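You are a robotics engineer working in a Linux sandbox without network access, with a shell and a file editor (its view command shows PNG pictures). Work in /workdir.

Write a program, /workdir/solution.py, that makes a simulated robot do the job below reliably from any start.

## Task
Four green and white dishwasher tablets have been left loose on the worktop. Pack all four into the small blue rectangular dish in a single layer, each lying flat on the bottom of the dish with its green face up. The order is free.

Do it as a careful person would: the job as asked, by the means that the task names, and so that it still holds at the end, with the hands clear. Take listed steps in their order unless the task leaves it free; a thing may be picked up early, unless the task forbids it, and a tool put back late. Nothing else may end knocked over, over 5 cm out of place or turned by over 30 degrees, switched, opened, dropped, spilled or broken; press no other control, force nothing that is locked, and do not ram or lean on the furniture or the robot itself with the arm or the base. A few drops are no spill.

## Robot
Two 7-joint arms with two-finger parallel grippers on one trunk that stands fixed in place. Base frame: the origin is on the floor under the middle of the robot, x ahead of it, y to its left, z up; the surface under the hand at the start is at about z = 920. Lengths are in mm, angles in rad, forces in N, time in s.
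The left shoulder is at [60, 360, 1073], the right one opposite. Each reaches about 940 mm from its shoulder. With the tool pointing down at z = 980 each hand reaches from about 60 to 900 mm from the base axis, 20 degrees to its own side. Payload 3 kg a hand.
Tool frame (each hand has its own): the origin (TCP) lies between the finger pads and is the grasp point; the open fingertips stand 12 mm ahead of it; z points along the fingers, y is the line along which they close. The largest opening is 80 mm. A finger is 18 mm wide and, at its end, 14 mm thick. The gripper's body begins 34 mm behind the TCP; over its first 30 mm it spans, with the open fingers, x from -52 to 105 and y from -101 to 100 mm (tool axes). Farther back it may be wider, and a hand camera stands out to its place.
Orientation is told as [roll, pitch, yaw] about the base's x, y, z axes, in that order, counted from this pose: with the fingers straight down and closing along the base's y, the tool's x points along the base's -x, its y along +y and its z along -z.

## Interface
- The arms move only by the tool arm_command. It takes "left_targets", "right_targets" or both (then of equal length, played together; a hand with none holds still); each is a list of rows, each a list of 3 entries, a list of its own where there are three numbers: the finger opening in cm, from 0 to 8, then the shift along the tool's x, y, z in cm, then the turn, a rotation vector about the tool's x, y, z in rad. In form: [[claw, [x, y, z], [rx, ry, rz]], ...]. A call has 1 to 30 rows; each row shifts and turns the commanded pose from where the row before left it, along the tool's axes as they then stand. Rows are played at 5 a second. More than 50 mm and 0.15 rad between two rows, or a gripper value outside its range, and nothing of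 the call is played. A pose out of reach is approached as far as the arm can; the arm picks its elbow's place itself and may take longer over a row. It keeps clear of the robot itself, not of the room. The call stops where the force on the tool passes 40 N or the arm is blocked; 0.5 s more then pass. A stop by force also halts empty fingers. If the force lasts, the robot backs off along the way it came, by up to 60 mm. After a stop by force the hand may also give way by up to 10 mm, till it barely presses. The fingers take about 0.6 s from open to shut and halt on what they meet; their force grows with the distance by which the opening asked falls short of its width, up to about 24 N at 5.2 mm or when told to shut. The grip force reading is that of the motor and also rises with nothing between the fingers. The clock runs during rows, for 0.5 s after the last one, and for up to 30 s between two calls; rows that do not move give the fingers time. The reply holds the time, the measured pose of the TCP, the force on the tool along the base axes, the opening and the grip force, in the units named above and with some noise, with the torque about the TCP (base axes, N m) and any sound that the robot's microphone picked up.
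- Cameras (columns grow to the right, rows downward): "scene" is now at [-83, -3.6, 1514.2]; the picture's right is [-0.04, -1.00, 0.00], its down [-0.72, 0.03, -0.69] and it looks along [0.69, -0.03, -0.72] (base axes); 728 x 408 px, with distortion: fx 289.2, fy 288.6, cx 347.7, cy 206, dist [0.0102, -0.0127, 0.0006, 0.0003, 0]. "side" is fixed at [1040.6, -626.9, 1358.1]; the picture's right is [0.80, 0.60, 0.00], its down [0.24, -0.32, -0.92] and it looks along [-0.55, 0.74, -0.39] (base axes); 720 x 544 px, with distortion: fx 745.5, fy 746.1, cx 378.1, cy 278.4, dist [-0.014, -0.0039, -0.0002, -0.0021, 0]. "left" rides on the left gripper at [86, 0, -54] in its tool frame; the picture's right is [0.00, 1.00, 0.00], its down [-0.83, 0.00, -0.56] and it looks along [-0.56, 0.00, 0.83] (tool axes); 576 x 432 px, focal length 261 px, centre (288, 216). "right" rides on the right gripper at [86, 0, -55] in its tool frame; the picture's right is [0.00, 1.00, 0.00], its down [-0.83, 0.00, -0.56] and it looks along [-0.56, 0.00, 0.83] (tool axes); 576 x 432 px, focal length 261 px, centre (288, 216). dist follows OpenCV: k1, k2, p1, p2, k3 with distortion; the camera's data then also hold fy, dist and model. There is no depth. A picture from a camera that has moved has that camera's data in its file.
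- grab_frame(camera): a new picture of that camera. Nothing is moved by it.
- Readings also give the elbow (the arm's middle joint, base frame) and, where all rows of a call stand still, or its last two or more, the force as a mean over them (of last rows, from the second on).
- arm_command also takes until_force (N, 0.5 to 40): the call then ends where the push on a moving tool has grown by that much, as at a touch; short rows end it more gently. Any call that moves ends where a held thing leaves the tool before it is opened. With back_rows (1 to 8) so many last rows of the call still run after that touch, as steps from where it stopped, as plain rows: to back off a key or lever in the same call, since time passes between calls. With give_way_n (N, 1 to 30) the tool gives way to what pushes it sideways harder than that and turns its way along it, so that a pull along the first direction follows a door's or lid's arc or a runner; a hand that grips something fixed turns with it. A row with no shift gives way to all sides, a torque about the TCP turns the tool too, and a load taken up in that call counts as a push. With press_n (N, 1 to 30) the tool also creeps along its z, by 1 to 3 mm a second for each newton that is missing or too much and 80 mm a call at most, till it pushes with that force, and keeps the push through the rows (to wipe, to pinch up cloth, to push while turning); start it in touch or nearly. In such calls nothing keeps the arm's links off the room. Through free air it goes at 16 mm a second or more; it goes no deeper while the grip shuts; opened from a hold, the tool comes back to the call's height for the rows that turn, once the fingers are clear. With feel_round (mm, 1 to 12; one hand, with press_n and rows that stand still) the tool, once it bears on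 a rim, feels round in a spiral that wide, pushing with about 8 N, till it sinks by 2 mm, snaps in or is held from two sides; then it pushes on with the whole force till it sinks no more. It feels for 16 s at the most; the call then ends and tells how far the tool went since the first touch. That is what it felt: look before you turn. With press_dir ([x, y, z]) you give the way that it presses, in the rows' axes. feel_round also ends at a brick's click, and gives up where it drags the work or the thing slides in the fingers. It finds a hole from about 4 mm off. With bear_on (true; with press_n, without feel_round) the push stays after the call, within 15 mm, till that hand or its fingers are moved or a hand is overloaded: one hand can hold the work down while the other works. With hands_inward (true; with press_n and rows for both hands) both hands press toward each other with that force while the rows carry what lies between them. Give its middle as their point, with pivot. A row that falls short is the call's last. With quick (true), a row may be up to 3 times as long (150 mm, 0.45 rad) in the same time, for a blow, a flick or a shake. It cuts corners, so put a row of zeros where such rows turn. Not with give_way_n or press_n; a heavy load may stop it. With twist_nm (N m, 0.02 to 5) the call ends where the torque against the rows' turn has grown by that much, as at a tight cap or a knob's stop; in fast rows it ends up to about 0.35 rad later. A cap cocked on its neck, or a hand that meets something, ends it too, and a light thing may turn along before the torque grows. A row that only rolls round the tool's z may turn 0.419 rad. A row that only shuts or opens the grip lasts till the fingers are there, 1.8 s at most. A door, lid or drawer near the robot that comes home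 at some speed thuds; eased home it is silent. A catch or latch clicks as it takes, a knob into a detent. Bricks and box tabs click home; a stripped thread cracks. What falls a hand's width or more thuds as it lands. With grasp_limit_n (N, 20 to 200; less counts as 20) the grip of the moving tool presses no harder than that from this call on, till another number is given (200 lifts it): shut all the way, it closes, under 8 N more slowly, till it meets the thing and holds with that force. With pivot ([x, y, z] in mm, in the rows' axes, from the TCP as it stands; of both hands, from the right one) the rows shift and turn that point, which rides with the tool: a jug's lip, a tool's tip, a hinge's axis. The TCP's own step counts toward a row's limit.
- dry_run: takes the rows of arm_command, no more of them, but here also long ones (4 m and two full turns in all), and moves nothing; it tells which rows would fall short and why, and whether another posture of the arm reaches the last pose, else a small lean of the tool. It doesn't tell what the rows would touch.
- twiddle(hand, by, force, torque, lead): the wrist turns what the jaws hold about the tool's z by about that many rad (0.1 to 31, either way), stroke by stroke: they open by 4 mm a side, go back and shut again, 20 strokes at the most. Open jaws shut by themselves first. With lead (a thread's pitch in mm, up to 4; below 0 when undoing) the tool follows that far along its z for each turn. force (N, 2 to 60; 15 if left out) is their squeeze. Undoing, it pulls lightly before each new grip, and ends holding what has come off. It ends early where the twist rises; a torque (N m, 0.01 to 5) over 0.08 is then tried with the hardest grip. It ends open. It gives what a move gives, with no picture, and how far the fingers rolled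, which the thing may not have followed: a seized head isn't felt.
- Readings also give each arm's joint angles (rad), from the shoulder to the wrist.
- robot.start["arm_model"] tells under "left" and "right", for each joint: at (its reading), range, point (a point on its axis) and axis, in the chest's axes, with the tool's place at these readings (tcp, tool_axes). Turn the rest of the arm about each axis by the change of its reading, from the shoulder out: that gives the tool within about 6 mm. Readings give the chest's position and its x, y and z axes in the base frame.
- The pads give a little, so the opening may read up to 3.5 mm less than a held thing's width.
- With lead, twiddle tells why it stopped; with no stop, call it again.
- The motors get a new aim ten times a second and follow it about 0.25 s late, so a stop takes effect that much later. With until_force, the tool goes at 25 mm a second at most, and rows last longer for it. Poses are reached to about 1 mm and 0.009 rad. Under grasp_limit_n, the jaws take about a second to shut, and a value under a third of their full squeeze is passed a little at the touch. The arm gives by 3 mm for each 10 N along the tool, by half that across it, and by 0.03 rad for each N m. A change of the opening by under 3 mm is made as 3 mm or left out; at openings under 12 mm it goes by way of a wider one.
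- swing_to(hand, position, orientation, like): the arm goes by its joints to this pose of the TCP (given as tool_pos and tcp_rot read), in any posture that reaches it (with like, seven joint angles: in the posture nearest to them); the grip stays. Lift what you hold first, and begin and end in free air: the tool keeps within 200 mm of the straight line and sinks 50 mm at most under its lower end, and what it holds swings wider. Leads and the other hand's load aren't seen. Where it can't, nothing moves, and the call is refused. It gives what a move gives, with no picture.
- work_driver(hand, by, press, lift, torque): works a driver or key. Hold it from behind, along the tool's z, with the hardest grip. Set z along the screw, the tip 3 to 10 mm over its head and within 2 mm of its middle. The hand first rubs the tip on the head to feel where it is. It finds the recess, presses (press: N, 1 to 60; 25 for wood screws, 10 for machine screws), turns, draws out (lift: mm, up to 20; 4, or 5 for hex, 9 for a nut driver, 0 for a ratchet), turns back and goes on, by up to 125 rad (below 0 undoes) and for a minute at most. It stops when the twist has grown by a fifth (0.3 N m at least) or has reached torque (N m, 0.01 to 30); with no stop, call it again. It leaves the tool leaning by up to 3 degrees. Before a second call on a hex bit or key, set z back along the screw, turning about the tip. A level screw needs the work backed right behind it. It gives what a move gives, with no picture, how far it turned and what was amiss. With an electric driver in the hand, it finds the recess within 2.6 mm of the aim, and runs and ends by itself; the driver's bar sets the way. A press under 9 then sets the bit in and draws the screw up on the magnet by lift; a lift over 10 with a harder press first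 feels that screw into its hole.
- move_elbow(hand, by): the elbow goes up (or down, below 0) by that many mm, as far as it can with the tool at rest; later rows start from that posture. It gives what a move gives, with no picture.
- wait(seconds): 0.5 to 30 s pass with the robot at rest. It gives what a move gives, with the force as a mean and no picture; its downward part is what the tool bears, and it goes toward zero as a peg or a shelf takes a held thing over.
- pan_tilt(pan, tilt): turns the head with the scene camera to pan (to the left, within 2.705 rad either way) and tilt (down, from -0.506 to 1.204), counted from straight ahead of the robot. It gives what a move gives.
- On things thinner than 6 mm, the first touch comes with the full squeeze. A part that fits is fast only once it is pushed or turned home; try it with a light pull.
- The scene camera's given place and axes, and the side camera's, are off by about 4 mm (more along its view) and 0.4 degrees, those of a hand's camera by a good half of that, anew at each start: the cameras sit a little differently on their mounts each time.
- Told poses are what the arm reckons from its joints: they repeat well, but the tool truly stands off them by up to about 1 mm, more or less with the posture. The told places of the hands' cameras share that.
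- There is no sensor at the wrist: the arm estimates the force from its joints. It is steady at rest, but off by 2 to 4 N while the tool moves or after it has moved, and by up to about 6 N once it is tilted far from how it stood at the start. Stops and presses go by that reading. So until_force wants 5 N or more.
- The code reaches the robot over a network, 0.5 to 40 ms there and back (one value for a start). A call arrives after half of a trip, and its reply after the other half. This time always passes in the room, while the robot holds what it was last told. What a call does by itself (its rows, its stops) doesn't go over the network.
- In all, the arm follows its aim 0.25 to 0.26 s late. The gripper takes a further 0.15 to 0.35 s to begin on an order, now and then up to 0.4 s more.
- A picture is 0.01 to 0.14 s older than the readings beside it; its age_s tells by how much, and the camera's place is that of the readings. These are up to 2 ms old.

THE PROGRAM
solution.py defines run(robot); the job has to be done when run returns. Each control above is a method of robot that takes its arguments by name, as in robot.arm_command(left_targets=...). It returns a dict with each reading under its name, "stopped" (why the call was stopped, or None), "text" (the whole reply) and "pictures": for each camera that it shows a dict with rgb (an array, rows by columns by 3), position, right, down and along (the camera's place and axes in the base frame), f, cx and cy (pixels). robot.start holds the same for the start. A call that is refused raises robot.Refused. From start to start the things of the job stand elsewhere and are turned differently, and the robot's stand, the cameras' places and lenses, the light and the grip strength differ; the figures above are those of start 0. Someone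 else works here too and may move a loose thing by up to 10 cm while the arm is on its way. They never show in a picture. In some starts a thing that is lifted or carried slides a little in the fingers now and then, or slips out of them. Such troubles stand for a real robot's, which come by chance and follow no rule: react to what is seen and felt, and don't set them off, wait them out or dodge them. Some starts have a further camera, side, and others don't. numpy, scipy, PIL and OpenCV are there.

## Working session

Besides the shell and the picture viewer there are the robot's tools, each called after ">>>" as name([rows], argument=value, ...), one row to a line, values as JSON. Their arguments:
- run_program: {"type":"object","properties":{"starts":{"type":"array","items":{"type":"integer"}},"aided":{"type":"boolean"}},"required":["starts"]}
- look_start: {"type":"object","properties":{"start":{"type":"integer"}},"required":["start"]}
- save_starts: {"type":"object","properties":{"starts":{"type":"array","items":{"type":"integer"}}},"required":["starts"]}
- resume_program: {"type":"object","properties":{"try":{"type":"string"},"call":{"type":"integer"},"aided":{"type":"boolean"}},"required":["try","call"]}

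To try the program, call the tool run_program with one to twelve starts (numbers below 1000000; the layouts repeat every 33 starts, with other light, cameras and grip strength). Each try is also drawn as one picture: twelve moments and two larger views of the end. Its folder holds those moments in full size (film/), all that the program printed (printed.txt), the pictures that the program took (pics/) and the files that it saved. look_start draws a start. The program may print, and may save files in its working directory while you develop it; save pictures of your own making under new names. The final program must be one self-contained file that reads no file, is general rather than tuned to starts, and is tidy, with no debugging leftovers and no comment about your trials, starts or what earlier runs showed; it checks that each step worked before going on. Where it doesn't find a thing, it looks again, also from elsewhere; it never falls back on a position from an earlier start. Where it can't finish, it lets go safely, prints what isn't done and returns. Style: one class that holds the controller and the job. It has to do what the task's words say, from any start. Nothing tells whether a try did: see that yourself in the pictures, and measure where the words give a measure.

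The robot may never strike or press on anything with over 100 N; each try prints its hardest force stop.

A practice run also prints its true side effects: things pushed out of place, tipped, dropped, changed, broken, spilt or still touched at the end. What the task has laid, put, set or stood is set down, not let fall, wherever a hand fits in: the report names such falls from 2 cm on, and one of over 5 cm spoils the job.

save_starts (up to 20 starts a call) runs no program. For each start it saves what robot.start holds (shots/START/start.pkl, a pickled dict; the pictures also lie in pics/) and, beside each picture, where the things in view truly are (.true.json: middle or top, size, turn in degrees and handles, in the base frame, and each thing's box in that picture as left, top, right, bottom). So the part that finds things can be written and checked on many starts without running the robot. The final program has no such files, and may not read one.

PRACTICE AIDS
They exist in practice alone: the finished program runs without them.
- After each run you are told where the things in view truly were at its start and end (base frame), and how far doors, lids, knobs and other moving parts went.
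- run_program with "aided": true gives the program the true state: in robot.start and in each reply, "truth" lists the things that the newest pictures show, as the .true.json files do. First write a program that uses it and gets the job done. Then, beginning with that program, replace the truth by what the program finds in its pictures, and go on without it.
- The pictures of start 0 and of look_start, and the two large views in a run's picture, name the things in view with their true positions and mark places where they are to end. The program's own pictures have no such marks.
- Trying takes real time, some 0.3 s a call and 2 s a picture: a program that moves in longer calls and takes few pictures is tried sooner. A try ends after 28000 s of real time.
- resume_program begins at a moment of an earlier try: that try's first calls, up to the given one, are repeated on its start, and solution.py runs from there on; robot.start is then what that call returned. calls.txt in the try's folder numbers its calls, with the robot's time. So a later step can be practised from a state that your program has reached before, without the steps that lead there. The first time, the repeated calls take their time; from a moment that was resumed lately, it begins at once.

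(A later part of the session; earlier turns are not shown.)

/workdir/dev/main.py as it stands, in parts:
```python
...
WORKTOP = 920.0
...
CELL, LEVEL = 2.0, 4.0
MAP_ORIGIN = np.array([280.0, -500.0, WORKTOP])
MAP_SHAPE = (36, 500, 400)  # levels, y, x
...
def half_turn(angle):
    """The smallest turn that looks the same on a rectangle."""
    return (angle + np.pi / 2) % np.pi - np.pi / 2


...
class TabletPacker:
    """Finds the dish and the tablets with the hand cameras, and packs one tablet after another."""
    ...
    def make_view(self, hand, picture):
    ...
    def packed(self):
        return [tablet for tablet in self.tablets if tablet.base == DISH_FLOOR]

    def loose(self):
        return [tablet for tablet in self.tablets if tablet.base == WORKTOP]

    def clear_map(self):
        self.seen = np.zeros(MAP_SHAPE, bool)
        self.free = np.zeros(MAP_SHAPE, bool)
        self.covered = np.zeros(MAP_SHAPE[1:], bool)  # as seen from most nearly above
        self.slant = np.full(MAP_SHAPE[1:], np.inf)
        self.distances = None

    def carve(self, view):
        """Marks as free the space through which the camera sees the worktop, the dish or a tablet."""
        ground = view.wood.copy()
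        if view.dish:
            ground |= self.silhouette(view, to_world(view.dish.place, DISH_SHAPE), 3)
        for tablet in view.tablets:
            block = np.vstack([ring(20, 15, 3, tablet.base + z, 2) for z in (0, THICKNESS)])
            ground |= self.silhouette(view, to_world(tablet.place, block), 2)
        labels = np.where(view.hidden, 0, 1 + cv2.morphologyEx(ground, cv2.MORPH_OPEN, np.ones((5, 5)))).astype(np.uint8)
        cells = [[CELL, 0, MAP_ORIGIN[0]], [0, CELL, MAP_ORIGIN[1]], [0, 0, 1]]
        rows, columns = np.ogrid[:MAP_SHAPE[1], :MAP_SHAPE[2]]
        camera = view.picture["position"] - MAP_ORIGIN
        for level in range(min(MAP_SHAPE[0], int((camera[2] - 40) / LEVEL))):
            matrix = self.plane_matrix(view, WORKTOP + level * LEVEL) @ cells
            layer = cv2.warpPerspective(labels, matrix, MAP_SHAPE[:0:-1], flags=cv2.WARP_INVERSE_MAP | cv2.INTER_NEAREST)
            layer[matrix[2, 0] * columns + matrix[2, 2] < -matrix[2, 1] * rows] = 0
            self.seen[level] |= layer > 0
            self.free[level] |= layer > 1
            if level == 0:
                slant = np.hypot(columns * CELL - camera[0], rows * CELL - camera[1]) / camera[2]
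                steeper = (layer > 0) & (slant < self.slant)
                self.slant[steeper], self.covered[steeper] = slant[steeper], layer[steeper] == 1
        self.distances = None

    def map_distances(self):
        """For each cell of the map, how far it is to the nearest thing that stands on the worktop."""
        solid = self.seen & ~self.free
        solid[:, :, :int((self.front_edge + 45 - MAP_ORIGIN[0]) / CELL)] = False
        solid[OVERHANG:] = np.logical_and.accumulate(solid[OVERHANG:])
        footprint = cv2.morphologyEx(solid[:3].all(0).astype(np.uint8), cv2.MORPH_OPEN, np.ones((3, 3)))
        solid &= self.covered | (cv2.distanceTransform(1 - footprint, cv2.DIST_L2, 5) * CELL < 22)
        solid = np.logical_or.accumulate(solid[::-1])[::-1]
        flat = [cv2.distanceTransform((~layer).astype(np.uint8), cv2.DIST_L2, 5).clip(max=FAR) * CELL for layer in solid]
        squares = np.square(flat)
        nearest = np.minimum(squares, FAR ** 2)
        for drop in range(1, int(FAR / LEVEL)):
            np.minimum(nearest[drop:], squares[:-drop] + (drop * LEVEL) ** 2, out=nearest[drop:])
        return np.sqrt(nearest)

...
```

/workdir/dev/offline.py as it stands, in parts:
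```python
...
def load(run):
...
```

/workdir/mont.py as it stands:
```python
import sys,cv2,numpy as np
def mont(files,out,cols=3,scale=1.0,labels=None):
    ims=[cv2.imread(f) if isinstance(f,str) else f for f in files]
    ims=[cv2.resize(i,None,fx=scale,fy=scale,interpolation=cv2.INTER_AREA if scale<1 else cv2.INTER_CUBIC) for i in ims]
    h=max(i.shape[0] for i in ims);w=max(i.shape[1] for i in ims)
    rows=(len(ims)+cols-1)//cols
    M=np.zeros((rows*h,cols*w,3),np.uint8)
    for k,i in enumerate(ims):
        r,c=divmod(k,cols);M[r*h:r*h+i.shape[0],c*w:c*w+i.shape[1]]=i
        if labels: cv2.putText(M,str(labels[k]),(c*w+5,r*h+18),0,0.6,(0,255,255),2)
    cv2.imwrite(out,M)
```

View /tmp/a.png

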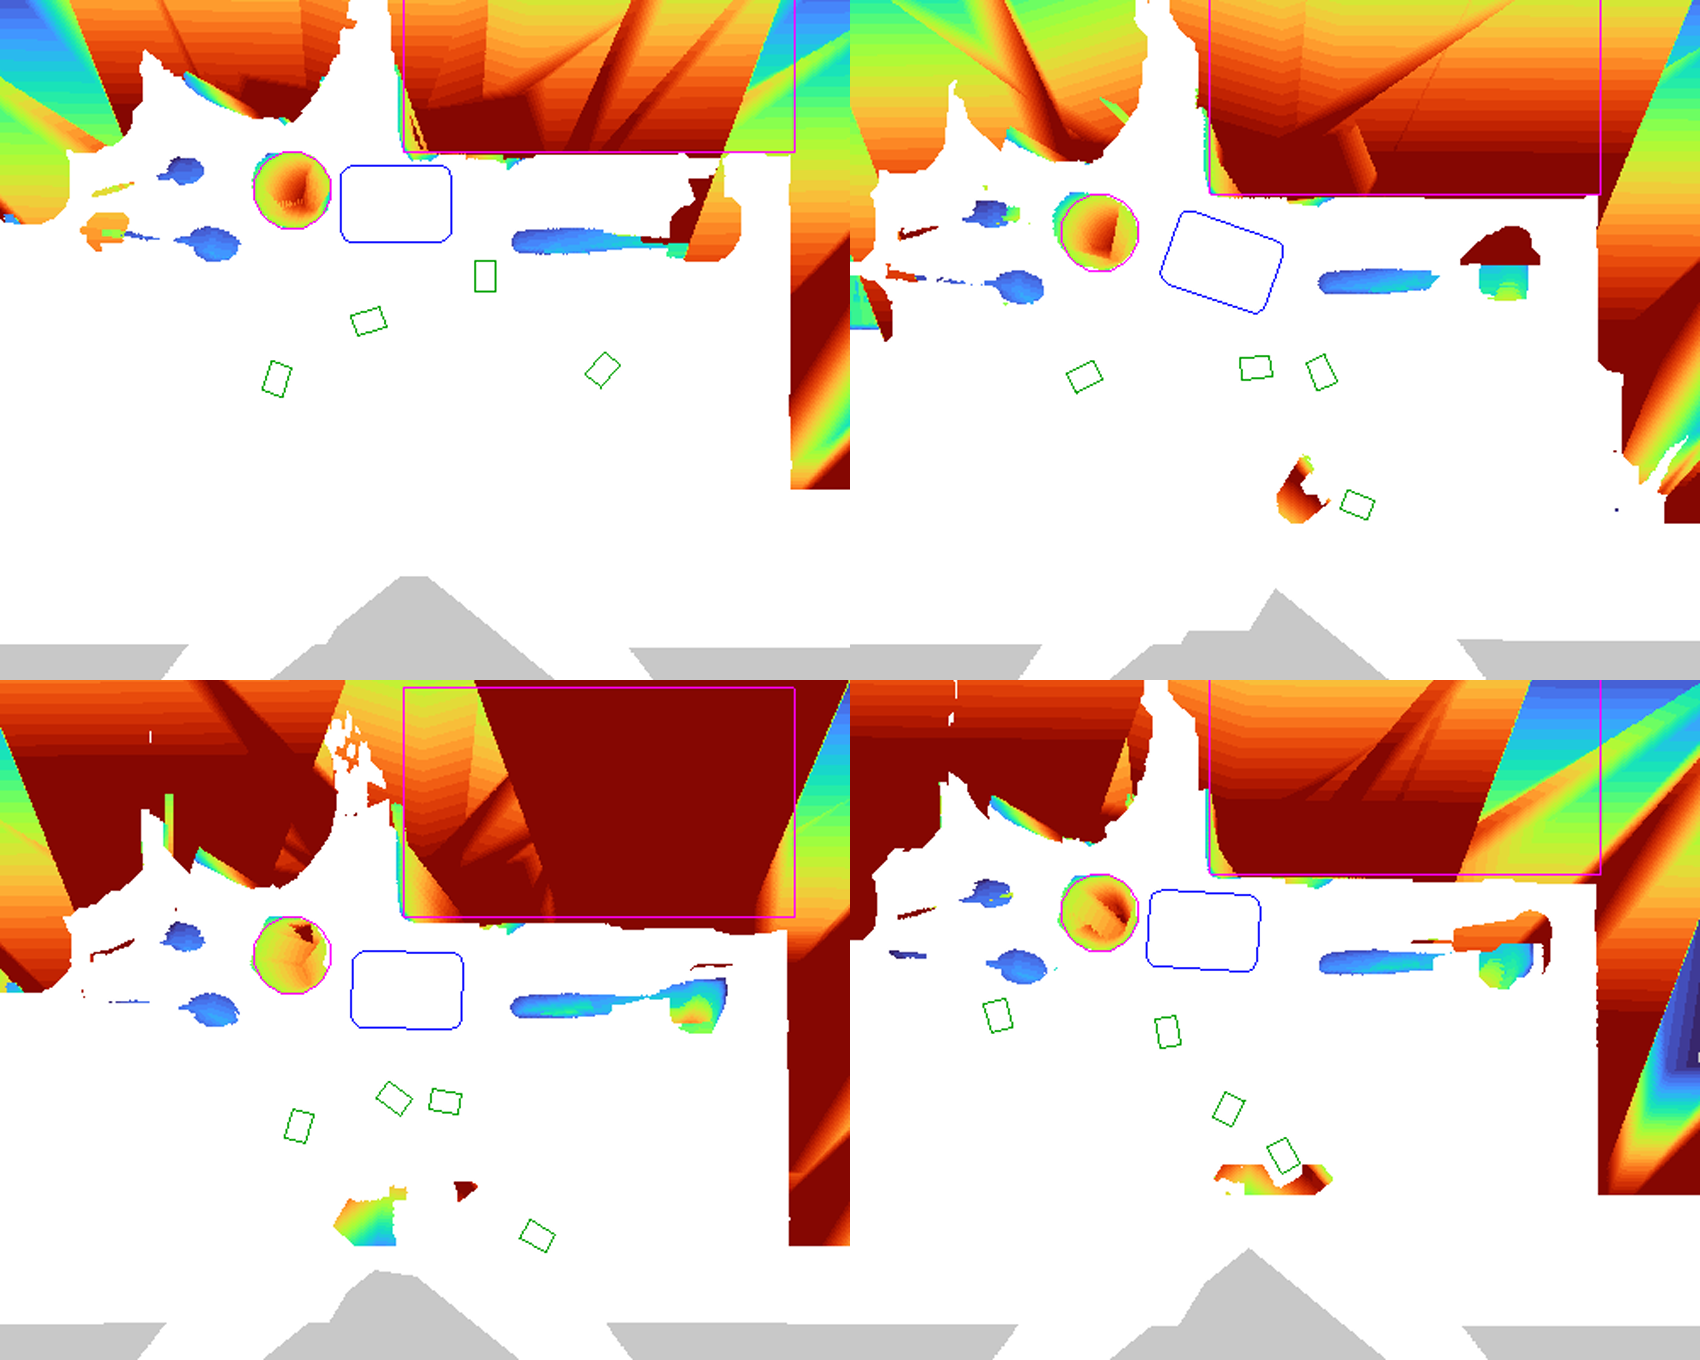

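```bash
cd /workdir; python3 - <<'EOF'
s=open('dev/main.py').read()
s=s.replace('''            if level == 0:
                slant = np.hypot(columns * CELL - camera[0], rows * CELL - camera[1]) / camera[2]
                steeper = (layer > 0) & (slant < self.slant)
                self.slant[steeper], self.covered[steeper] = slant[steeper], layer[steeper] == 1
''','''            if level == 0:
                self.cover += (layer == 1) - 2 * (layer == 2)
''')
s=s.replace('''        camera = view.picture["position"] - MAP_ORIGIN
        for level in range(min(MAP_SHAPE[0], int((camera[2] - 40) / LEVEL))):''','''        for level in range(min(MAP_SHAPE[0], int((view.picture["position"][2] - 40 - WORKTOP) / LEVEL))):''')
s=s.replace('''        self.covered = np.zeros(MAP_SHAPE[1:], bool)  # as seen from most nearly above
        self.slant = np.full(MAP_SHAPE[1:], np.inf)
''','''        self.cover = np.zeros(MAP_SHAPE[1:], int)  # votes that something hides the worktop there
''')
s=s.replace('''        footprint = cv2.morphologyEx(solid[:3].all(0).astype(np.uint8), cv2.MORPH_OPEN, np.ones((3, 3)))
        solid &= self.covered | (cv2.distanceTransform(1 - footprint, cv2.DIST_L2, 5) * CELL < 22)
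''','''        footprint = ((self.cover >= 2) & solid.any(0)).astype(np.uint8)
        footprint = cv2.morphologyEx(footprint, cv2.MORPH_OPEN, np.ones((3, 3)))
        solid &= cv2.distanceTransform(1 - footprint, cv2.DIST_L2, 5) * CELL < 16
''')
open('dev/main.py','w').write(s)
EOF
python3 dev/offline.py runs/004_start* | grep -v "^   "
```

```text
runs/004_start0 edge 460.0 mount {'left': array([-1.4, -1.7,  1.2,  0.1, -0.4, -2.8]), 'right': array([-0. , -0.3, -5.9, -0.4,  2.4, -0.1])} 2.5
absorb 1.8230564594268799
dist 0.18818116188049316
plan -3.2159872 10.441277 0.3208286762237549
shift (array([-22. , -32.6,   0.3]), np.float32(4.5), np.float32(0.44764397), 'right', array([819.2, -30.8, 950.1,   0. ,   0.4]), 0) 1.7593610286712646
runs/004_start13 edge 420.0 mount {'left': array([-0. ,  0.3, -2.9,  0. ,  1.2,  0.9]), 'right': array([-0.2,  3.9, -0.5,  0.6,  0.6, -1.2])} 2.5
absorb 1.7510814666748047
dist 0.14029884338378906
plan 1.839746 1.3479235 0.7222967147827148
shift (array([-36.8,  -5.7,  -0. ]), np.float32(5.86106), np.float32(0.14297259), 'left', array([733. ,   7.4, 947.5,  -0.3,   0. ]), 0) 4.1256232261657715
runs/004_start4 edge 370.0 mount {'left': array([-0.3,  1. , -0.6, -0.7,  0.3,  1.9]), 'right': array([ 3.4, -0.3,  3.6, -2. , -1. , -3.9])} 2.5
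absorb 1.7467966079711914
dist 0.130601167678833
plan 3.339746 0.41368783 0.8966109752655029
shift (array([-35.9,  -7.3,  -0.3]), np.float32(6.0), np.float32(0.13052696), 'right', array([670.4,  58.1, 947.5,   1.6,   0. ]), 0) 4.821213960647583
runs/004_start7 edge 430.0 mount {'left': array([-2.8, -0.7, -0.8,  0.2, -0.8, -2.6]), 'right': array([-0.9, -0.1, -1.5, -1.1,  0.3, -2.7])} 2.2
absorb 1.6179959774017334
dist 0.12386345863342285
plan 1.7344779 2.004434 0.667367696762085
shift (array([-34.3,   5.9,   0.3]), np.float32(5.5), np.float32(0.2050304), 'left', array([761.8,  20.9, 947.5,  -0.1,   0. ]), 0) 2.860729455947876
```

View /tmp/a.png

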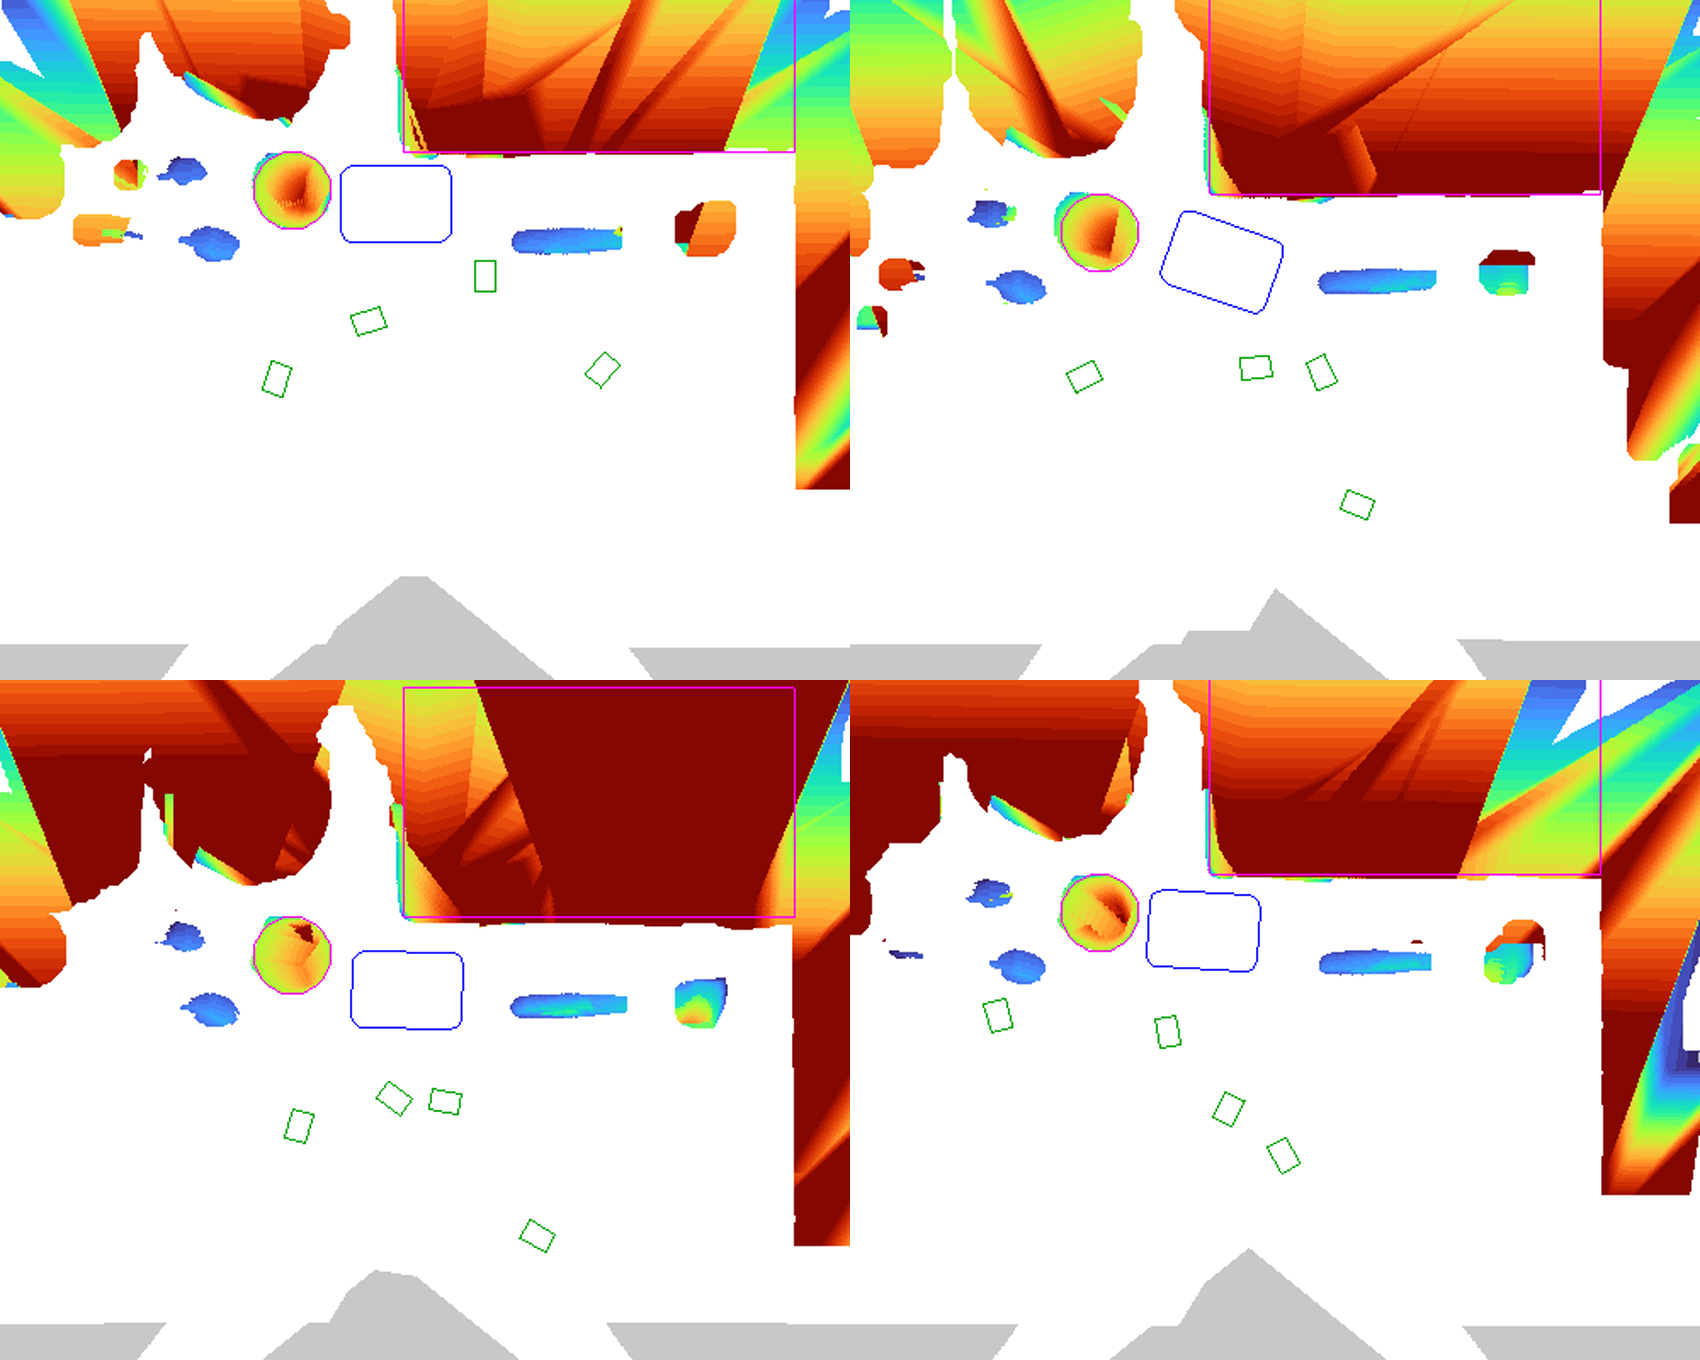

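```bash
cd /workdir; sed -i 's/cv2.DIST_L2, 5) \* CELL < 16/cv2.DIST_L2, 5) * CELL < 22/' dev/main.py
cat > dev/wrap.py <<'EOF'


# ---- development wrapper
import pickle as _pickle, time as _time, traceback as _tb
_log = None
_depth = [0]
np.set_printoptions(precision=2, suppress=True, linewidth=200)


def _say(*a):
    print("  " * _depth[0], *a, file=_log, flush=True)


def _short(x):
    if isinstance(x, Record):
        keys = [k for k in ("hand", "place", "base", "pose", "span", "opening", "cost", "margin", "goal", "slots", "pitch", "state") if hasattr(x, k)]
        return "{" + ", ".join(f"{k}={_short(getattr(x, k))}" for k in keys) + "}"
    if isinstance(x, (list, tuple)):
        return "[" + ", ".join(_short(y) for y in x) + "]"
    if isinstance(x, (float, np.floating)):
        return f"{x:.2f}"
    return str(x).replace("\n", " ")


def _trace(name):
    if not hasattr(TabletPacker, name):
        return
    f = getattr(TabletPacker, name)

    def g(self, *a, **k):
        t = _time.process_time()
        _say(f"> {name} t={self.readings['time']:.1f}", "" if name in ("survey", "plan_packing", "find_held") else _short(a), k or "")
        _depth[0] += 1
        try:
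            r = f(self, *a, **k)
        finally:
            _depth[0] -= 1
        if r is not None:
            _say(f"< {name}", "view" if hasattr(r, "picture") else _short(r), f"cpu {_time.process_time() - t:.1f}")
        return r
    setattr(TabletPacker, name, g)


for _n in ("survey search plan_packing plan_transfer plan_dish_shift pick carry set_down put_aside relocate shift_dish "
           "inspect lose_held find_held travel rescue turn_over unpack examine let_go").split():
    _trace(_n)
_absorb = TabletPacker.absorb


def _err(place, truth, z):
    truth = [t for t in truth if "tablet" in t["name"] and "centre" in t and "yaw" in t]
    if not truth:
        return ""
    t = min(truth, key=lambda t: np.hypot(*(place[:2] - t["centre"][:2])))
    return "err%s" % np.r_[place[:2] - t["centre"][:2], np.degrees(half_turn(place[2] - np.radians(t["yaw"])))].round(1)


def _absorb2(self, view):
    _absorb(self, view)
    truth = view.picture.get("truth") or []
    _say("view", view.picture.get("n"), view.hand, "dish", view.dish and (_short(view.dish.place), _err(view.dish.place, truth, 0)),
         [(_short(t.place), t.base, _err(t.place, truth, 0)) for t in view.tablets], "known", len(self.loose()), len(self.packed()),
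         "odd" if getattr(view, "strays", None) else "", _short(getattr(view, "strays", "")))


TabletPacker.absorb = _absorb2


class _Robot:
    def __init__(self, robot):
        self.r, self.start, self.Refused, self.n, self.last, self.k = robot, robot.start, robot.Refused, 0, robot.start, 0
        _pickle.dump(robot.start, open("start.pkl", "wb"))

    def grab_frame(self, camera):
        r = self.r.grab_frame(camera=camera)
        self.n += 1
        self.k += 1
        r["pictures"][camera]["n"] = self.n
        r["pictures"][camera]["truth"] = r.get("truth")
        st = {k: v for k, v in self.last.items() if k not in ("pictures", "truth")}
        _pickle.dump(dict(r, st=st), open(f"snap{self.n:03d}_{camera}.pkl", "wb"))
        return r

    def __getattr__(self, name):
        def call(**k):
            r = self.last = getattr(self.r, name)(**k)
            self.k += 1
            hand = "left" if "left_targets" in k or k.get("hand") == "left" else "right"
            rows = k.get(hand + "_targets", [])
            extra = [l for l in r["text"].splitlines() if any(w in l for w in ("sound", "heard", "short", "reach"))]
            _say(f"#{self.k} {name} {hand[0]} n={len(rows)} t={r['time']:.1f} p={np.array(r[hand + '_tool_pos'])} r={np.array(r[hand + '_tcp_rot'])} "
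                 f"F={np.array(r[hand + '_force'])} w={r[hand + '_grip_width']} e={r[hand + '_elbow'][2]:.0f}",
                 "STOP " + str(r["stopped"]) if r["stopped"] else "", extra or "")
            return r
        return call


def run(robot):
    global _log
    _log = open("log.txt", "w")
    try:
        TabletPacker(_Robot(robot)).run()
    except Exception:
        _say(_tb.format_exc())
        print("EXCEPTION", _tb.format_exc()[-600:])
EOF
cat > dev/mk.sh <<'EOF'
#!/bin/sh
cd /workdir; cat dev/main.py dev/wrap.py > solution.py; python3 -c "import ast;ast.parse(open('solution.py').read())"
EOF
chmod +x dev/mk.sh; dev/mk.sh; df -h /workdir | tail -1
```

```text
/dev/vda        252G  1.7G   80G   3% /
```

>>> run_program(starts=[1], aided=true)

```text
start 1: the program ran to its end; ended at 501 s after 375 calls; force stops 0; side effects: none; picture: runs/006_start1/film.png
truly, at the start (base frame, mm): dishwasher tablet middle [607.0, 268.0, 927.0], turned -22.0 degrees; tablet dish top [701.0, 68.0, 924.0], turned 70.0 degrees; dishwasher tablet middle [565.0, 150.0, 927.0], turned -102.0 degrees; dishwasher tablet middle [566.0, -38.0, 927.0], turned 119.0 degrees; dishwasher tablet middle [558.0, -135.0, 927.0], turned -95.0 degrees; coffee tin lid middle [755.0, 205.0, 988.0], turned -90.0 degrees; spoon middle [698.0, 360.0, 929.0], turned -97.0 degrees; ground coffee tin middle [755.0, 205.0, 955.0], turned -90.0 degrees; tablet dish middle [701.0, 68.0, 934.0], turned 70.0 degrees; teaspoon middle [765.0, 375.0, 927.0], turned -76.0 degrees; kettle switch middle [843.0, 207.0, 958.0], turned to 0.0 degrees (shut 0.0, open 14.0); dish brush middle [700.0, -180.0, 940.0], turned -88.0 degrees; kettle lid middle [941.0, 259.0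, 1135.0], turned to -0.0 degrees (shut 0.0, open 82.0); mug middle [748.0, 525.0, 967.0], turned 155.0 degrees; left hot plate heat dial middle [793.0, -40.0, 963.0], turned to 210.0 degrees (shut 210.0, open 0.0); kitchen scale tare button middle [849.0, 430.0, 939.0], slid to -0.0 (shut 0.0, open 2.0)
truly, at the end (base frame, mm): dishwasher tablet middle [713.0, 51.0, 931.0], turned -20.0 degrees; tablet dish top [701.0, 68.0, 924.0], turned 70.0 degrees; dishwasher tablet middle [680.0, 67.0, 931.0], turned -109.0 degrees; dishwasher tablet middle [560.0, 135.0, 927.0], turned 30.0 degrees; dishwasher tablet middle [685.0, 26.0, 931.0], turned -20.0 degrees; spoon middle [698.0, 360.0, 929.0], turned -97.0 degrees; dish brush middle [700.0, -180.0, 940.0], turned -88.0 degrees; mug middle [748.0, 525.0, 967.0], turned 155.0 degrees; teaspoon middle [765.0, 375.0, 927.0], turned -76.0 degrees; coffee tin lid middle [755.0, 205.0, 988.0], turned -90.0 degrees; tumbler middle [705.0, 645.0, 966.0], turned -90.0 degrees; ground coffee tin middle [755.0, 205.0, 955.0], turned -90.0 degrees; right hot plate heat dial middle [793.0, -270.0, 963.0], turned to 210.0 degrees (shut 210.0, open 0.0)
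truly, parts that move: kettle switch turns from 0 (shut) to 14 (open) degrees: 0 at the start, 0 to 0 on the way, 0 at the end; kettle lid turns from 0 (shut) to 82 (open) degrees: -0 at the start, -0 to -0 on the way, -0 at the end; left hot plate heat dial turns from 210 (shut) to 0 (open) degrees: 210 at the start, 210 to 210 on the way, 210 at the end; kitchen scale tare button slides from 0 (shut) to 2 (open) mm: -0 at the start, -0 to -0 on the way, -0 at the end; right hot plate heat dial turns from 210 (shut) to 0 (open) degrees: 210 at the start, 210 to 210 on the way, 210 at the end; top drawer slides from 0 (shut) to 585 (open) mm: 0 at the start, 0 to 0 on the way, 0 at the end; store cupboard drawer slides from 0 (shut) to 585 (open) mm: 0 at the start, 0 to 0 on the way, 0 at the end
solution.py:644: RuntimeWarning: overflow encountered in multiply
  solid &= cv2.distanceTransform(1 - footprint, cv2.DIST_L2, 5) * CELL < 22
Not done: 3 of 4 tablets are known to lie in the dish.
```

```bash
cd /workdir; cut -c1-260 runs/006_start1/log.txt | sed -n 1,150p
```

```text
 > survey t=0.0  
   > travel t=0.0 [right, [ 637.19   39.15 1080.5    -0.      0.  ]] {'opening': 80.0}
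     #1 arm_command l n=7 t=2.2 p=[ 399.8  400.  1119.7] r=[ 0. -0.  0.] F=[0.7 0.6 0.2] w=80.0 e=1369  
     #2 arm_command r n=8 t=4.5 p=[ 636.1   39.3 1080.7] r=[-0. -0. -0.] F=[-0.6  2.8  0.4] w=80.0 e=1313  
   < travel True cpu 0.2
   > travel t=4.5 [right, [ 682.05   55.97 1095.5     1.7     0.  ]] {'opening': 80.0}
     #4 arm_command r n=15 t=8.2 p=[ 681.4   55.8 1095.7] r=[0.  0.  1.7] F=[-2.  -0.1 -1.8] w=80.0 e=1253  
   < travel True cpu 0.0
   > travel t=8.2 [right, [ 705.53    4.89 1095.17    3.3    -0.42]] {'opening': 80.0}
     #6 arm_command r n=14 t=11.7 p=[ 705.6    5.2 1094.8] r=[ 0.    0.42 -2.98] F=[-0.9 -1.2 -1.6] w=80.0 e=1326  
   < travel True cpu 0.0
   > travel t=11.7 [left, [ 638.45   95.36 1080.5     0.      0.  ]] {'opening': 80.0}
     #8 arm_command r n=27 t=17.7 p=[ 400.4 -400.8 1119.5] r=[0.   0.   0.01] F=[-0.3 -2.6 -1.1] w=80.0 e=1368  
     #9 arm_command l n=11 t=20.5 p=[ 638.7   94.3 1079.8] r=[0. 0. 0.] F=[ 0.7 -1.9 -2.3] w=80.0 e=1356  
   < travel True cpu 0.0
   > travel t=20.5 [left, [ 694.02   74.2  1095.5    -1.7     0.  ]] {'opening': 80.0}
     #11 arm_command l n=15 t=24.1 p=[ 693.6   73.5 1096. ] r=[-0.01 -0.   -1.7 ] F=[-0.5 -1.  -0.6] w=80.0 e=1314  
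   < travel True cpu 0.0
   > travel t=24.1 [left, [ 706.08  123.1  1095.17   -3.3    -0.42]] {'opening': 80.0}
     #13 arm_command l n=14 t=27.6 p=[ 706.3  122.9 1095.2] r=[-0.    0.42  2.98] F=[-0.6 -0.9 -0.5] w=80.0 e=1360  
   < travel True cpu 0.0
   view None left dish ('[702.4   65.85   1.22]', '') [('[606.71 267.42   2.74]', 920.0, ''), ('[564.78 149.09   1.37]', 920.0, ''), ('[565.73 -39.12   2.09]', 920.0, '')] known 3 0  
   view None right dish ('[702.19  64.86   1.23]', '') [('[565.38 147.18   1.37]', 920.0, ''), ('[565.84 -40.76   2.09]', 920.0, ''), ('[ 557.62 -137.81    1.49]', 920.0, '')] known 4 0  
   view 1 right dish ('[702.28  65.79   1.22]', 'err[ 1.3 -2.2 -0.2]') [('[565.14 148.59   1.36]', 920.0, 'err[ 0.1 -1.4 -0. ]'), ('[565.13 -40.09   2.08]', 920.0, 'err[-0.9 -2.1  0.2]'), ('[ 556.89 -137.31    1.49]', 920.0, 'err[-1.1 -2.3  0.1]')] known 4 0  
   view 2 right dish ('[701.14  65.36   1.22]', 'err[ 0.1 -2.6 -0.3]') [('[608.   265.22   2.74]', 920.0, 'err[ 1.  -2.8 -1.3]'), ('[565.22 147.75   1.35]', 920.0, 'err[ 0.2 -2.3 -0.8]'), ('[564.71 -40.62   2.08]', 920.0, 'err[-1.3 -2.6  0.1]')] known 4 0  
   view 3 right dish ('[700.41  65.74   1.22]', 'err[-0.6 -2.3 -0.1]') [('[ 556.48 -138.21    1.48]', 920.0, 'err[-1.5 -3.2 -0.2]'), ('[564.77 -40.61   2.07]', 920.0, 'err[-1.2 -2.6 -0.2]'), ('[607.25 266.03   2.75]', 920.0, 'err[ 0.3 -2.  -0.3]')] known 4 0  
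   view 4 left dish ('[702.37  66.88   1.22]', 'err[ 1.4 -1.1  0.2]') [('[606.34 267.46   2.76]', 920.0, 'err[-0.7 -0.5 -0.1]'), ('[564.5  149.58   1.36]', 920.0, 'err[-0.5 -0.4  0.2]'), ('[565.7  -38.7    2.09]', 920.0, 'err[-0.3 -0.7  0.6]')] known 4 0  
   view 5 left dish ('[699.79  67.29   1.22]', 'err[-1.2 -0.7  0.1]') [('[ 556.57 -136.43    1.48]', 920.0, 'err[-1.4 -1.4 -0.3]'), ('[564.72 -38.93   2.08]', 920.0, 'err[-1.3 -0.9  0.1]'), ('[564.18 149.75   1.37]', 920.0, 'err[-0.8 -0.2  0.3]')] known 4 0  
   view 6 left dish ('[701.32  67.84   1.22]', 'err[ 0.3 -0.2 -0. ]') [('[564.54 149.73   1.37]', 920.0, 'err[-0.5 -0.3  0.4]'), ('[ 557.77 -136.06    1.5 ]', 920.0, 'err[-0.2 -1.1  1. ]')] known 4 0  
 > search t=27.6 [] 
 > plan_packing t=27.6  
 < plan_packing {cost=0.36, margin=4.41, slots=[[-12.   -16.     0.    25.     8.5    0.02]  [ 30.    -6.     2.27  25.     4.41   0.06]  [ -8.    24.     0.    35.     5.5    0.05]  [-44.     0.     1.57  35.     4.98   0.15]]} cpu 1.0
 > plan_transfer t=27.6 [[-12.   -16.     0.    25.     8.5    0.02]] 
 < plan_transfer [{hand=left, pose=[606.34 267.46 934.5   -0.39   0.  ], span=25.00, opening=39.00, cost=0.01}, [712.24  51.09 938.5   -0.35   0.  ]] cpu 0.1
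 > pick t=27.6 [{hand=left, pose=[606.34 267.46 934.5   -0.39   0.  ], span=25.00, opening=39.00, cost=0.01}] 
   > travel t=27.6 [left, [606.34 267.46 979.5   -0.39   0.  ]] {'opening': np.float64(39.0)}
     #15 arm_command l n=24 t=37.5 p=[606.2 267.2 979.5] r=[ 0.    0.   -0.38] F=[ 0.5 -1.2 -0.1] w=39.0 e=1376  
   < travel True cpu 0.0
   view 7 left dish ('[702.08  63.06   1.22]', 'err[ 1.1 -4.9  0.1]') [('[605.87 268.43   2.75]', 920.0, 'err[-1.1  0.4 -0.6]')] known 4 0  
   #17 arm_command l n=2 t=38.8 p=[606.2 268.6 979.3] r=[ 0.    0.   -0.39] F=[ 0.  -1.2  0.4] w=39.0 e=1376  
   #18 arm_command l n=10 t=41.3 p=[605.7 268.6 934.2] r=[ 0.    0.   -0.39] F=[ 0.7 -1.1 -2.4] w=39.0 e=1366  
   #19 arm_command l n=1 t=42.5 p=[605.7 268.6 934.2] r=[ 0.   0.  -0.4] F=[ 1.2 -0.6 -2.1] w=24.0 e=1366  
   > find_held t=42.5  
   < find_held [ 1.58 -1.19 -0.03] cpu 0.0
 < pick True cpu 0.4
 > carry t=42.5 [[713.05  46.33 938.5   -0.35   0.  ]] 
   > travel t=42.5 [left, [713.05  46.33 972.5   -0.35   0.  ]] 
     #21 arm_command l n=18 t=46.7 p=[713.   46.2 972.4] r=[ 0.    0.   -0.35] F=[-0.7 -0.3 -1.3] w=24.0 e=1273  
   < travel True cpu 0.0
   view 9 left dish ('[700.14  67.98   1.22]', 'err[-0.9 -0.  -0.1]') [] known 3 0  
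   > find_held t=46.7  
   < find_held [ 1.79 -1.39 -0.04] cpu 0.0
 < carry view cpu 0.2
 > set_down t=46.7 [[711.05  51.22], 924.00, -0.35] 
   #23 arm_command l n=2 t=47.9 p=[710.6  51.2 972.2] r=[ 0.    0.   -0.35] F=[ 0.9 -1.3 -0.7] w=24.0 e=1277  
   #24 arm_command l n=8 t=50.0 p=[710.9  51.3 937.7] r=[ 0.    0.   -0.35] F=[ 1.  -1.9  0.9] w=24.0 e=1267  
   #25 arm_command l n=1 t=51.2 p=[711.1  51.  938.8] r=[ 0.    0.   -0.35] F=[ 0.1 -1.4 -0.1] w=29.0 e=1267  
   #26 arm_command l n=4 t=52.5 p=[711.2  50.6 983.7] r=[ 0.    0.   -0.35] F=[ 0.  -0.5 -1.8] w=29.0 e=1279  
   #27 arm_command l n=1 t=54.1 p=[710.9  51.3 983.2] r=[-0.   -0.   -0.35] F=[ 0.8 -0.4 -0.7] w=79.8 e=1280  
   view 10 left dish ('[700.76  67.69   1.22]', 'err[-0.2 -0.3  0.2]') [('[711.26  51.63   2.79]', 924.0, 'err[-0.7  0.6  0. ]')] known 3 1  
 < set_down True cpu 0.2
 > search t=54.1 [] 
 > plan_packing t=54.1  
 < plan_packing {cost=0.29, margin=4.98, slots=[[ -8.    22.     0.    35.     7.29   0.04]  [-44.     0.     1.57  35.     4.98   0.16]  [ 32.     0.     1.05  25.     5.84   0.06]]} cpu 0.5
 > plan_transfer t=54.1 [[-8.   22.    0.   35.    7.29  0.04]] 
 < plan_transfer [{hand=left, pose=[563.12 150.03 936.11  -0.2    0.21], span=35.00, opening=49.00, cost=0.01}, [675.97  68.12 940.11  -0.35   0.21]] cpu 0.1
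 > pick t=54.1 [{hand=left, pose=[563.12 150.03 936.11  -0.2    0.21], span=35.00, opening=49.00, cost=0.01}] 
   > travel t=54.1 [left, [563.12 150.03 981.11  -0.2    0.21]] {'opening': np.float64(49.0)}
     #29 arm_command l n=8 t=57.0 p=[563.3 150.4 980.8] r=[-0.   -0.21 -0.2 ] F=[ 0.  -1.2 -0.7] w=48.8 e=1386  
   < travel True cpu 0.0
   view 11 left dish ('[701.67  65.41   1.2 ]', 'err[ 0.7 -2.6 -1.1]') [] known 3 1  
 < pick False cpu 0.2
 > search t=57.0 [] 
 > plan_packing t=57.0  
 < plan_packing {cost=0.26, margin=4.98, slots=[[ -8.    22.     0.    35.     7.29   0.04]  [-44.     0.     1.57  35.     4.98   0.12]  [ 32.     0.     1.05  25.     5.84   0.06]]} cpu 0.4
 > plan_transfer t=57.0 [[-8.   22.    0.   35.    7.29  0.04]] 
 < plan_transfer [{hand=left, pose=[564.54 149.73 934.5   -0.2    0.  ], span=35.00, opening=49.00, cost=0.01}, [678.26  65.85 938.5   -0.37   0.  ]] cpu 0.1
 > pick t=57.0 [{hand=left, pose=[564.54 149.73 934.5   -0.2    0.  ], span=35.00, opening=49.00, cost=0.01}] 
   > travel t=57.0 [left, [564.54 149.73 979.5   -0.2    0.  ]] {'opening': np.float64(49.0)}
     #31 arm_command l n=3 t=58.8 p=[564.7 149.7 979.9] r=[ 0.  -0.  -0.2] F=[ 0.8 -0.9  0.4] w=48.8 e=1378  
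   < travel True cpu 0.0
   view 12 left dish ('[728.74  78.95   2.79]', 'err[27.7 10.9 89.8]') [] known 3 1  
 < pick False cpu 0.2
 > search t=58.8 [] 
 > plan_packing t=58.8  
 < plan_packing {cost=16.33, margin=-9.22, slots=[[-44.    -2.     1.75  35.     1.82   0.71]  [ 36.    10.     1.05  25.     0.15   1.12]  [ 22.    -6.     2.27  35.     0.18   1.87]]} cpu 0.3
 > plan_dish_shift t=58.8 [] 
   > plan_packing t=58.8  {'step': 4.0, 'turns': 12, 'tries': 25}
   < plan_packing {cost=0.64, margin=2.50, slots=[[-44.     0.     1.57  35.     4.98   0.18]  [ 16.     0.     1.57  35.     2.5    0.24]  [ 44.     0.     1.57  35.     4.98   0.06]]} cpu 0.1
   > plan_packing t=58.8  {'step': 4.0, 'turns': 12, 'tries': 25}
   < plan_packing {cost=0.71, margin=2.50, slots=[[-44.     0.     1.57  35.     4.98   0.07]  [ 44.     0.     1.57  35.     4.98   0.22]  [ 16.     0.     1.57  35.     2.5    0.26]]} cpu 0.1
   > plan_packing t=58.8  {'step': 4.0, 'turns': 12, 'tries': 25}
   < plan_packing {cost=0.24, margin=4.98, slots=[[ -4.    20.     0.    35.     5.3    0.12]  [-44.     0.     1.57  35.     4.98   0.08]  [ 36.     0.     1.57  35.     6.     0.03]]} cpu 0.1
   > plan_packing t=58.8  {'step': 4.0, 'turns': 12, 'tries': 25}
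   < plan_packing {cost=0.28, margin=3.00, slots=[[ 32.    -8.     1.57  25.     3.     0.14]  [ 16.    24.     0.    35.     5.5    0.05]  [-44.     0.     1.57  35.     4.98   0.08]]} cpu 0.1
   > plan_packing t=58.8  {'step': 4.0, 'turns': 12, 'tries': 25}
   < plan_packing {cost=0.17, margin=4.98, slots=[[ -8.    24.     0.    35.     5.5    0.06]  [-44.     0.     1.57  35.     4.98   0.07]  [ 32.     0.     1.31  25.     9.47   0.01]]} cpu 0.1
   > plan_packing t=58.8  {'step': 4.0, 'turns': 12, 'tries': 25}
   < plan_packing {cost=0.16, margin=4.98, slots=[[  0.    24.     0.    35.     5.5    0.06]  [ 40.     0.     1.57  35.     6.     0.02]  [-44.     0.     1.57  35.     4.98   0.08]]} cpu 0.1
   > plan_packing t=58.8  {'step': 4.0, 'turns': 12, 'tries': 25}
   < plan_packing {cost=0.16, margin=4.98, slots=[[  0.    20.     0.    35.     5.31   0.07]  [-44.     0.     1.57  35.     4.98   0.07]  [ 40.     0.     1.57  35.     6.     0.02]]} cpu 0.1
   > plan_packing t=58.8  {'step': 4.0, 'turns': 12, 'tries': 25}
   < plan_packing {cost=0.14, margin=4.98, slots=[[ -8.    24.     0.    35.     5.5    0.03]  [-44.     0.     1.57  35.     4.98   0.07]  [ 32.     0.     1.31  25.     9.47   0.  ]]} cpu 0.1
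   > plan_packing t=58.8  {'step': 4.0, 'turns': 12, 'tries': 25}
   < plan_packing {cost=0.15, margin=4.98, slots=[[ -8.    20.     0.    35.     5.29   0.05]  [-44.     0.     1.57  35.     4.98   0.07]  [ 36.     0.     1.57  25.     8.5    0.  ]]} cpu 0.1
   > plan_packing t=58.8  {'step': 4.0, 'turns': 12, 'tries': 25}
   < plan_packing {cost=0.14, margin=4.98, slots=[[ -8.    24.     0.    35.     5.5    0.04]  [-44.     0.     1.57  35.     4.98   0.07]  [ 36.     0.     1.57  25.     8.5    0.  ]]} cpu 0.1
   > plan_packing t=58.8  {'step': 4.0, 'turns': 12, 'tries': 25}
   < plan_packing {cost=0.14, margin=4.98, slots=[[ -4.    24.     0.    35.     5.5    0.03]  [-44.     0.     1.57  35.     4.98   0.07]  [ 36.     0.     1.57  35.     6.     0.03]]} cpu 0.1
   > plan_packing t=58.8  {'step': 4.0, 'turns': 12, 'tries': 25}
   < plan_packing {cost=0.13, margin=4.98, slots=[[ -4.    24.     0.    35.     5.5    0.04]  [-44.     0.     1.57  35.     4.98   0.07]  [ 36.     0.     1.57  35.     6.     0.02]]} cpu 0.1
   > plan_packing t=58.8  {'step': 4.0, 'turns': 12, 'tries': 25}
   < plan_packing {cost=0.16, margin=4.98, slots=[[ -4.    24.     0.    35.     5.5    0.03]  [-44.     0.     1.57  35.     4.98   0.11]  [ 36.     0.     1.57  35.     6.     0.02]]} cpu 0.1
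   > plan_packing t=58.8  {'step': 4.0, 'turns': 12, 'tries': 25}
   < plan_packing {cost=0.14, margin=4.98, slots=[[ -8.    24.     0.    35.     5.5    0.03]  [-44.     0.     1.57  35.     4.98   0.07]  [ 32.     0.     1.31  25.     9.47   0.01]]} cpu 0.1
   > plan_packing t=58.8  {'step': 4.0, 'turns': 12, 'tries': 25}
   < plan_packing {cost=0.14, margin=4.98, slots=[[ -8.    24.     0.    35.     5.5    0.04]  [-44.     0.     1.57  35.     4.98   0.07]  [ 36.     0.     1.57  25.     8.5    0.01]]} cpu 0.1
   > plan_packing t=58.8  {'step': 4.0, 'turns': 12, 'tries': 25}
   < plan_packing {cost=0.14, margin=4.98, slots=[[ -8.    24.     0.    35.     5.5    0.03]  [-44.     0.     1.57  35.     4.98   0.07]  [ 32.     0.     1.31  25.     9.47   0.01]]} cpu 0.1
   > plan_packing t=58.8  {'step': 4.0, 'turns': 12, 'tries': 25}
   < plan_packing {cost=0.17, margin=4.98, slots=[[ -4.    24.     0.    35.     5.5    0.03]  [-44.     0.     1.57  35.     4.98   0.1 ]  [ 36.     0.     1.57  35.     6.     0.04]]} cpu 0.1
   > plan_packing t=58.8  {'step': 4.0, 'turns': 12, 'tries': 25}
   < plan_packing {cost=0.16, margin=4.98, slots=[[ -4.    24.     0.    35.     5.5    0.03]  [-44.     0.     1.57  35.     4.98   0.07]  [ 32.    -4.     1.05  25.     5.84   0.04]]} cpu 0.1
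   > plan_packing t=58.8  {'step': 4.0, 'turns': 12, 'tries': 25}
   < plan_packing {cost=0.17, margin=4.98, slots=[[ -4.    24.     0.    35.     5.5    0.03]  [-44.     0.     1.57  35.     4.98   0.07]  [ 32.    -4.     1.05  25.     5.84   0.04]]} cpu 0.1
 < plan_dish_shift {cost=0.16, margin=4.98, goal=[664.97  59.25  -1.62]} cpu 2.3
 > shift_dish t=58.8 [{cost=0.16, margin=4.98, goal=[664.97  59.25  -1.62]}] 
   > travel t=58.8 [left, [662.93  83.96 992.5    1.22   0.  ]] {'opening': 80.0}
     #33 arm_command l n=12 t=64.6 p=[663.2  84.2 992. ] r=[ 0.   -0.    1.22] F=[ 0.1  0.7 -0.7] w=79.8 e=1327  
   < travel True cpu 0.0
   view 13 left dish ('[701.53  68.92   1.22]', 'err[0.5 0.9 0.1]') [('[565.17 148.89   1.36]', 920.0, 'err[ 0.2 -1.1  0.2]'), ('[712.29  51.08   2.8 ]', 924.0, 'err[0.3 0.1 0.2]')] known 3 1  
 > search t=64.6 [] 
 > plan_packing t=64.6  
 < plan_packing {cost=0.30, margin=4.98, slots=[[  8.   -22.     0.    35.     7.5    0.04]  [ 44.     0.     1.57  35.     4.98   0.17]  [-32.     0.     1.05  25.     5.84   0.05]]} cpu 0.4
 > plan_transfer t=64.6 [[  8.   -22.     0.    35.     7.5    0.04]] 
 < plan_transfer [{hand=left, pose=[562.38 149.48 937.13  -0.21   0.42], span=35.00, opening=49.00, cost=0.03}, [675.43  69.84 941.13  -0.35   0.42]] cpu 0.1
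 > pick t=64.6 [{hand=left, pose=[562.38 149.48 937.13  -0.21   0.42], span=35.00, opening=49.00, cost=0.03}] 
   > travel t=64.6 [left, [562.38 149.48 982.13  -0.21   0.42]] {'opening': np.float64(49.0)}
     #35 arm_command l n=13 t=68.5 p=[562.8 149.8 982.3] r=[ 0.   -0.42 -0.2 ] F=[-0.4 -1.6  0. ] w=48.8 e=1389  
   < travel True cpu 0.0
   view 14 left dish ('[701.83  66.86   4.35]', 'err[ 0.8 -1.1 -0.5]') [] known 3 1  
 < pick False cpu 0.1
 > search t=68.5 [] 
 > plan_packing t=68.5  
 < plan_packing {cost=0.30, margin=4.98, slots=[[  8.   -22.     0.    35.     7.5    0.04]  [ 44.     0.     1.57  35.     4.98   0.17]  [-32.     0.     1.05  25.     5.84   0.05]]} cpu 0.5
 > plan_transfer t=68.5 [[  8.   -22.     0.    35.     7.5    0.04]] 
 < plan_transfer [{hand=left, pose=[565.17 148.89 934.5   -0.21   0.  ], span=35.00, opening=49.00, cost=0.01}, [678.42  67.09 938.5   -0.36   0.  ]] cpu 0.1
 > pick t=68.5 [{hand=left, pose=[565.17 148.89 934.5   -0.21   0.  ], span=35.00, opening=49.00, cost=0.01}] 
   > travel t=68.5 [left, [565.17 148.89 979.5   -0.21   0.  ]] {'opening': np.float64(49.0)}
     #37 arm_command l n=5 t=70.8 p=[564.9 148.5 979.5] r=[-0.01 -0.   -0.21] F=[ 1.4 -0.6 -0.4] w=48.8 e=1378  
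```

```bash
cd /workdir; cat > dev/show.py <<'EOF'
import sys;sys.path.insert(0,'.');sys.path.insert(0,'dev')
from offline import *
from mont import mont
def getview(P,run,n):
    f=glob.glob(f'{run}/snap{n:03d}_*.pkl')[0];r=pickle.load(open(f,'rb'));(h,c),=r['pictures'].items();P.readings=r['st'];return P.make_view(h,c)
if __name__=='__main__':
    run=glob.glob('runs/'+sys.argv[1])[0]
    P=M.TabletPacker(NS(start=pickle.load(open(run+'/start.pkl','rb'))))
    ims=[];ns=[int(a) for a in sys.argv[2:]]
    for n in ns:
        v=getview(P,run,n);im=v.picture['rgb'][...,::-1].copy()
        cv2.drawContours(im,cv2.findContours(v.hidden,cv2.RETR_LIST,cv2.CHAIN_APPROX_NONE)[0],-1,(255,0,255),1)
        ims.append(im)
    mont(ims,'/tmp/a.png',3 if len(ims)>4 else 2,1.0,ns)
EOF
python3 dev/show.py 006_start1 7 8 9 10 11 12; grep -c . runs/006_start1/log.txt; grep -n "< pick\|set_down" runs/006_start1/log.txt | cut -c1-60 | awk '{printf "%s %s %s | ", $2,$3,$4}'
```

```text
1086
< pick True | > set_down t=46.7 | < set_down True | < pick False | < pick False | < pick False | < pick True | > set_down t=77.7 | < set_down True | < pick False | < pick False | < pick True | > set_down t=103.4 | < set_down True | < pick True | > set_down t=124.2 | < set_down True | < pick False | < pick False | < pick False | < pick False | < pick False | < pick False | < pick False | < pick False | < pick False | < pick False | < pick False | < pick False | < pick False | < pick True | > set_down t=172.4 | < set_down True | < pick True | > set_down t=202.8 | < set_down True | < pick True | > set_down t=222.6 | < set_down True | < pick True | > set_down t=242.3 | < set_down True | < pick False | < pick True | > set_down t=265.6 | < set_down True | < pick True | > set_down t=285.6 | < set_down True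 | < pick True | > set_down t=306.2 | < set_down True | < pick True | > set_down t=326.1 | < set_down True | < pick True | > set_down t=345.8 | < set_down True | < pick True | > set_down t=366.5 | < set_down True | < pick True | > set_down t=385.9 | < set_down True | < pick True | > set_down t=406.1 | < set_down True | < pick True | > set_down t=426.5 | < set_down True | < pick True | > set_down t=447.1 | < set_down True | < pick True | > set_down t=467.0 | < set_down True | < pick True | > set_down t=486.7 | < set_down True | 
```

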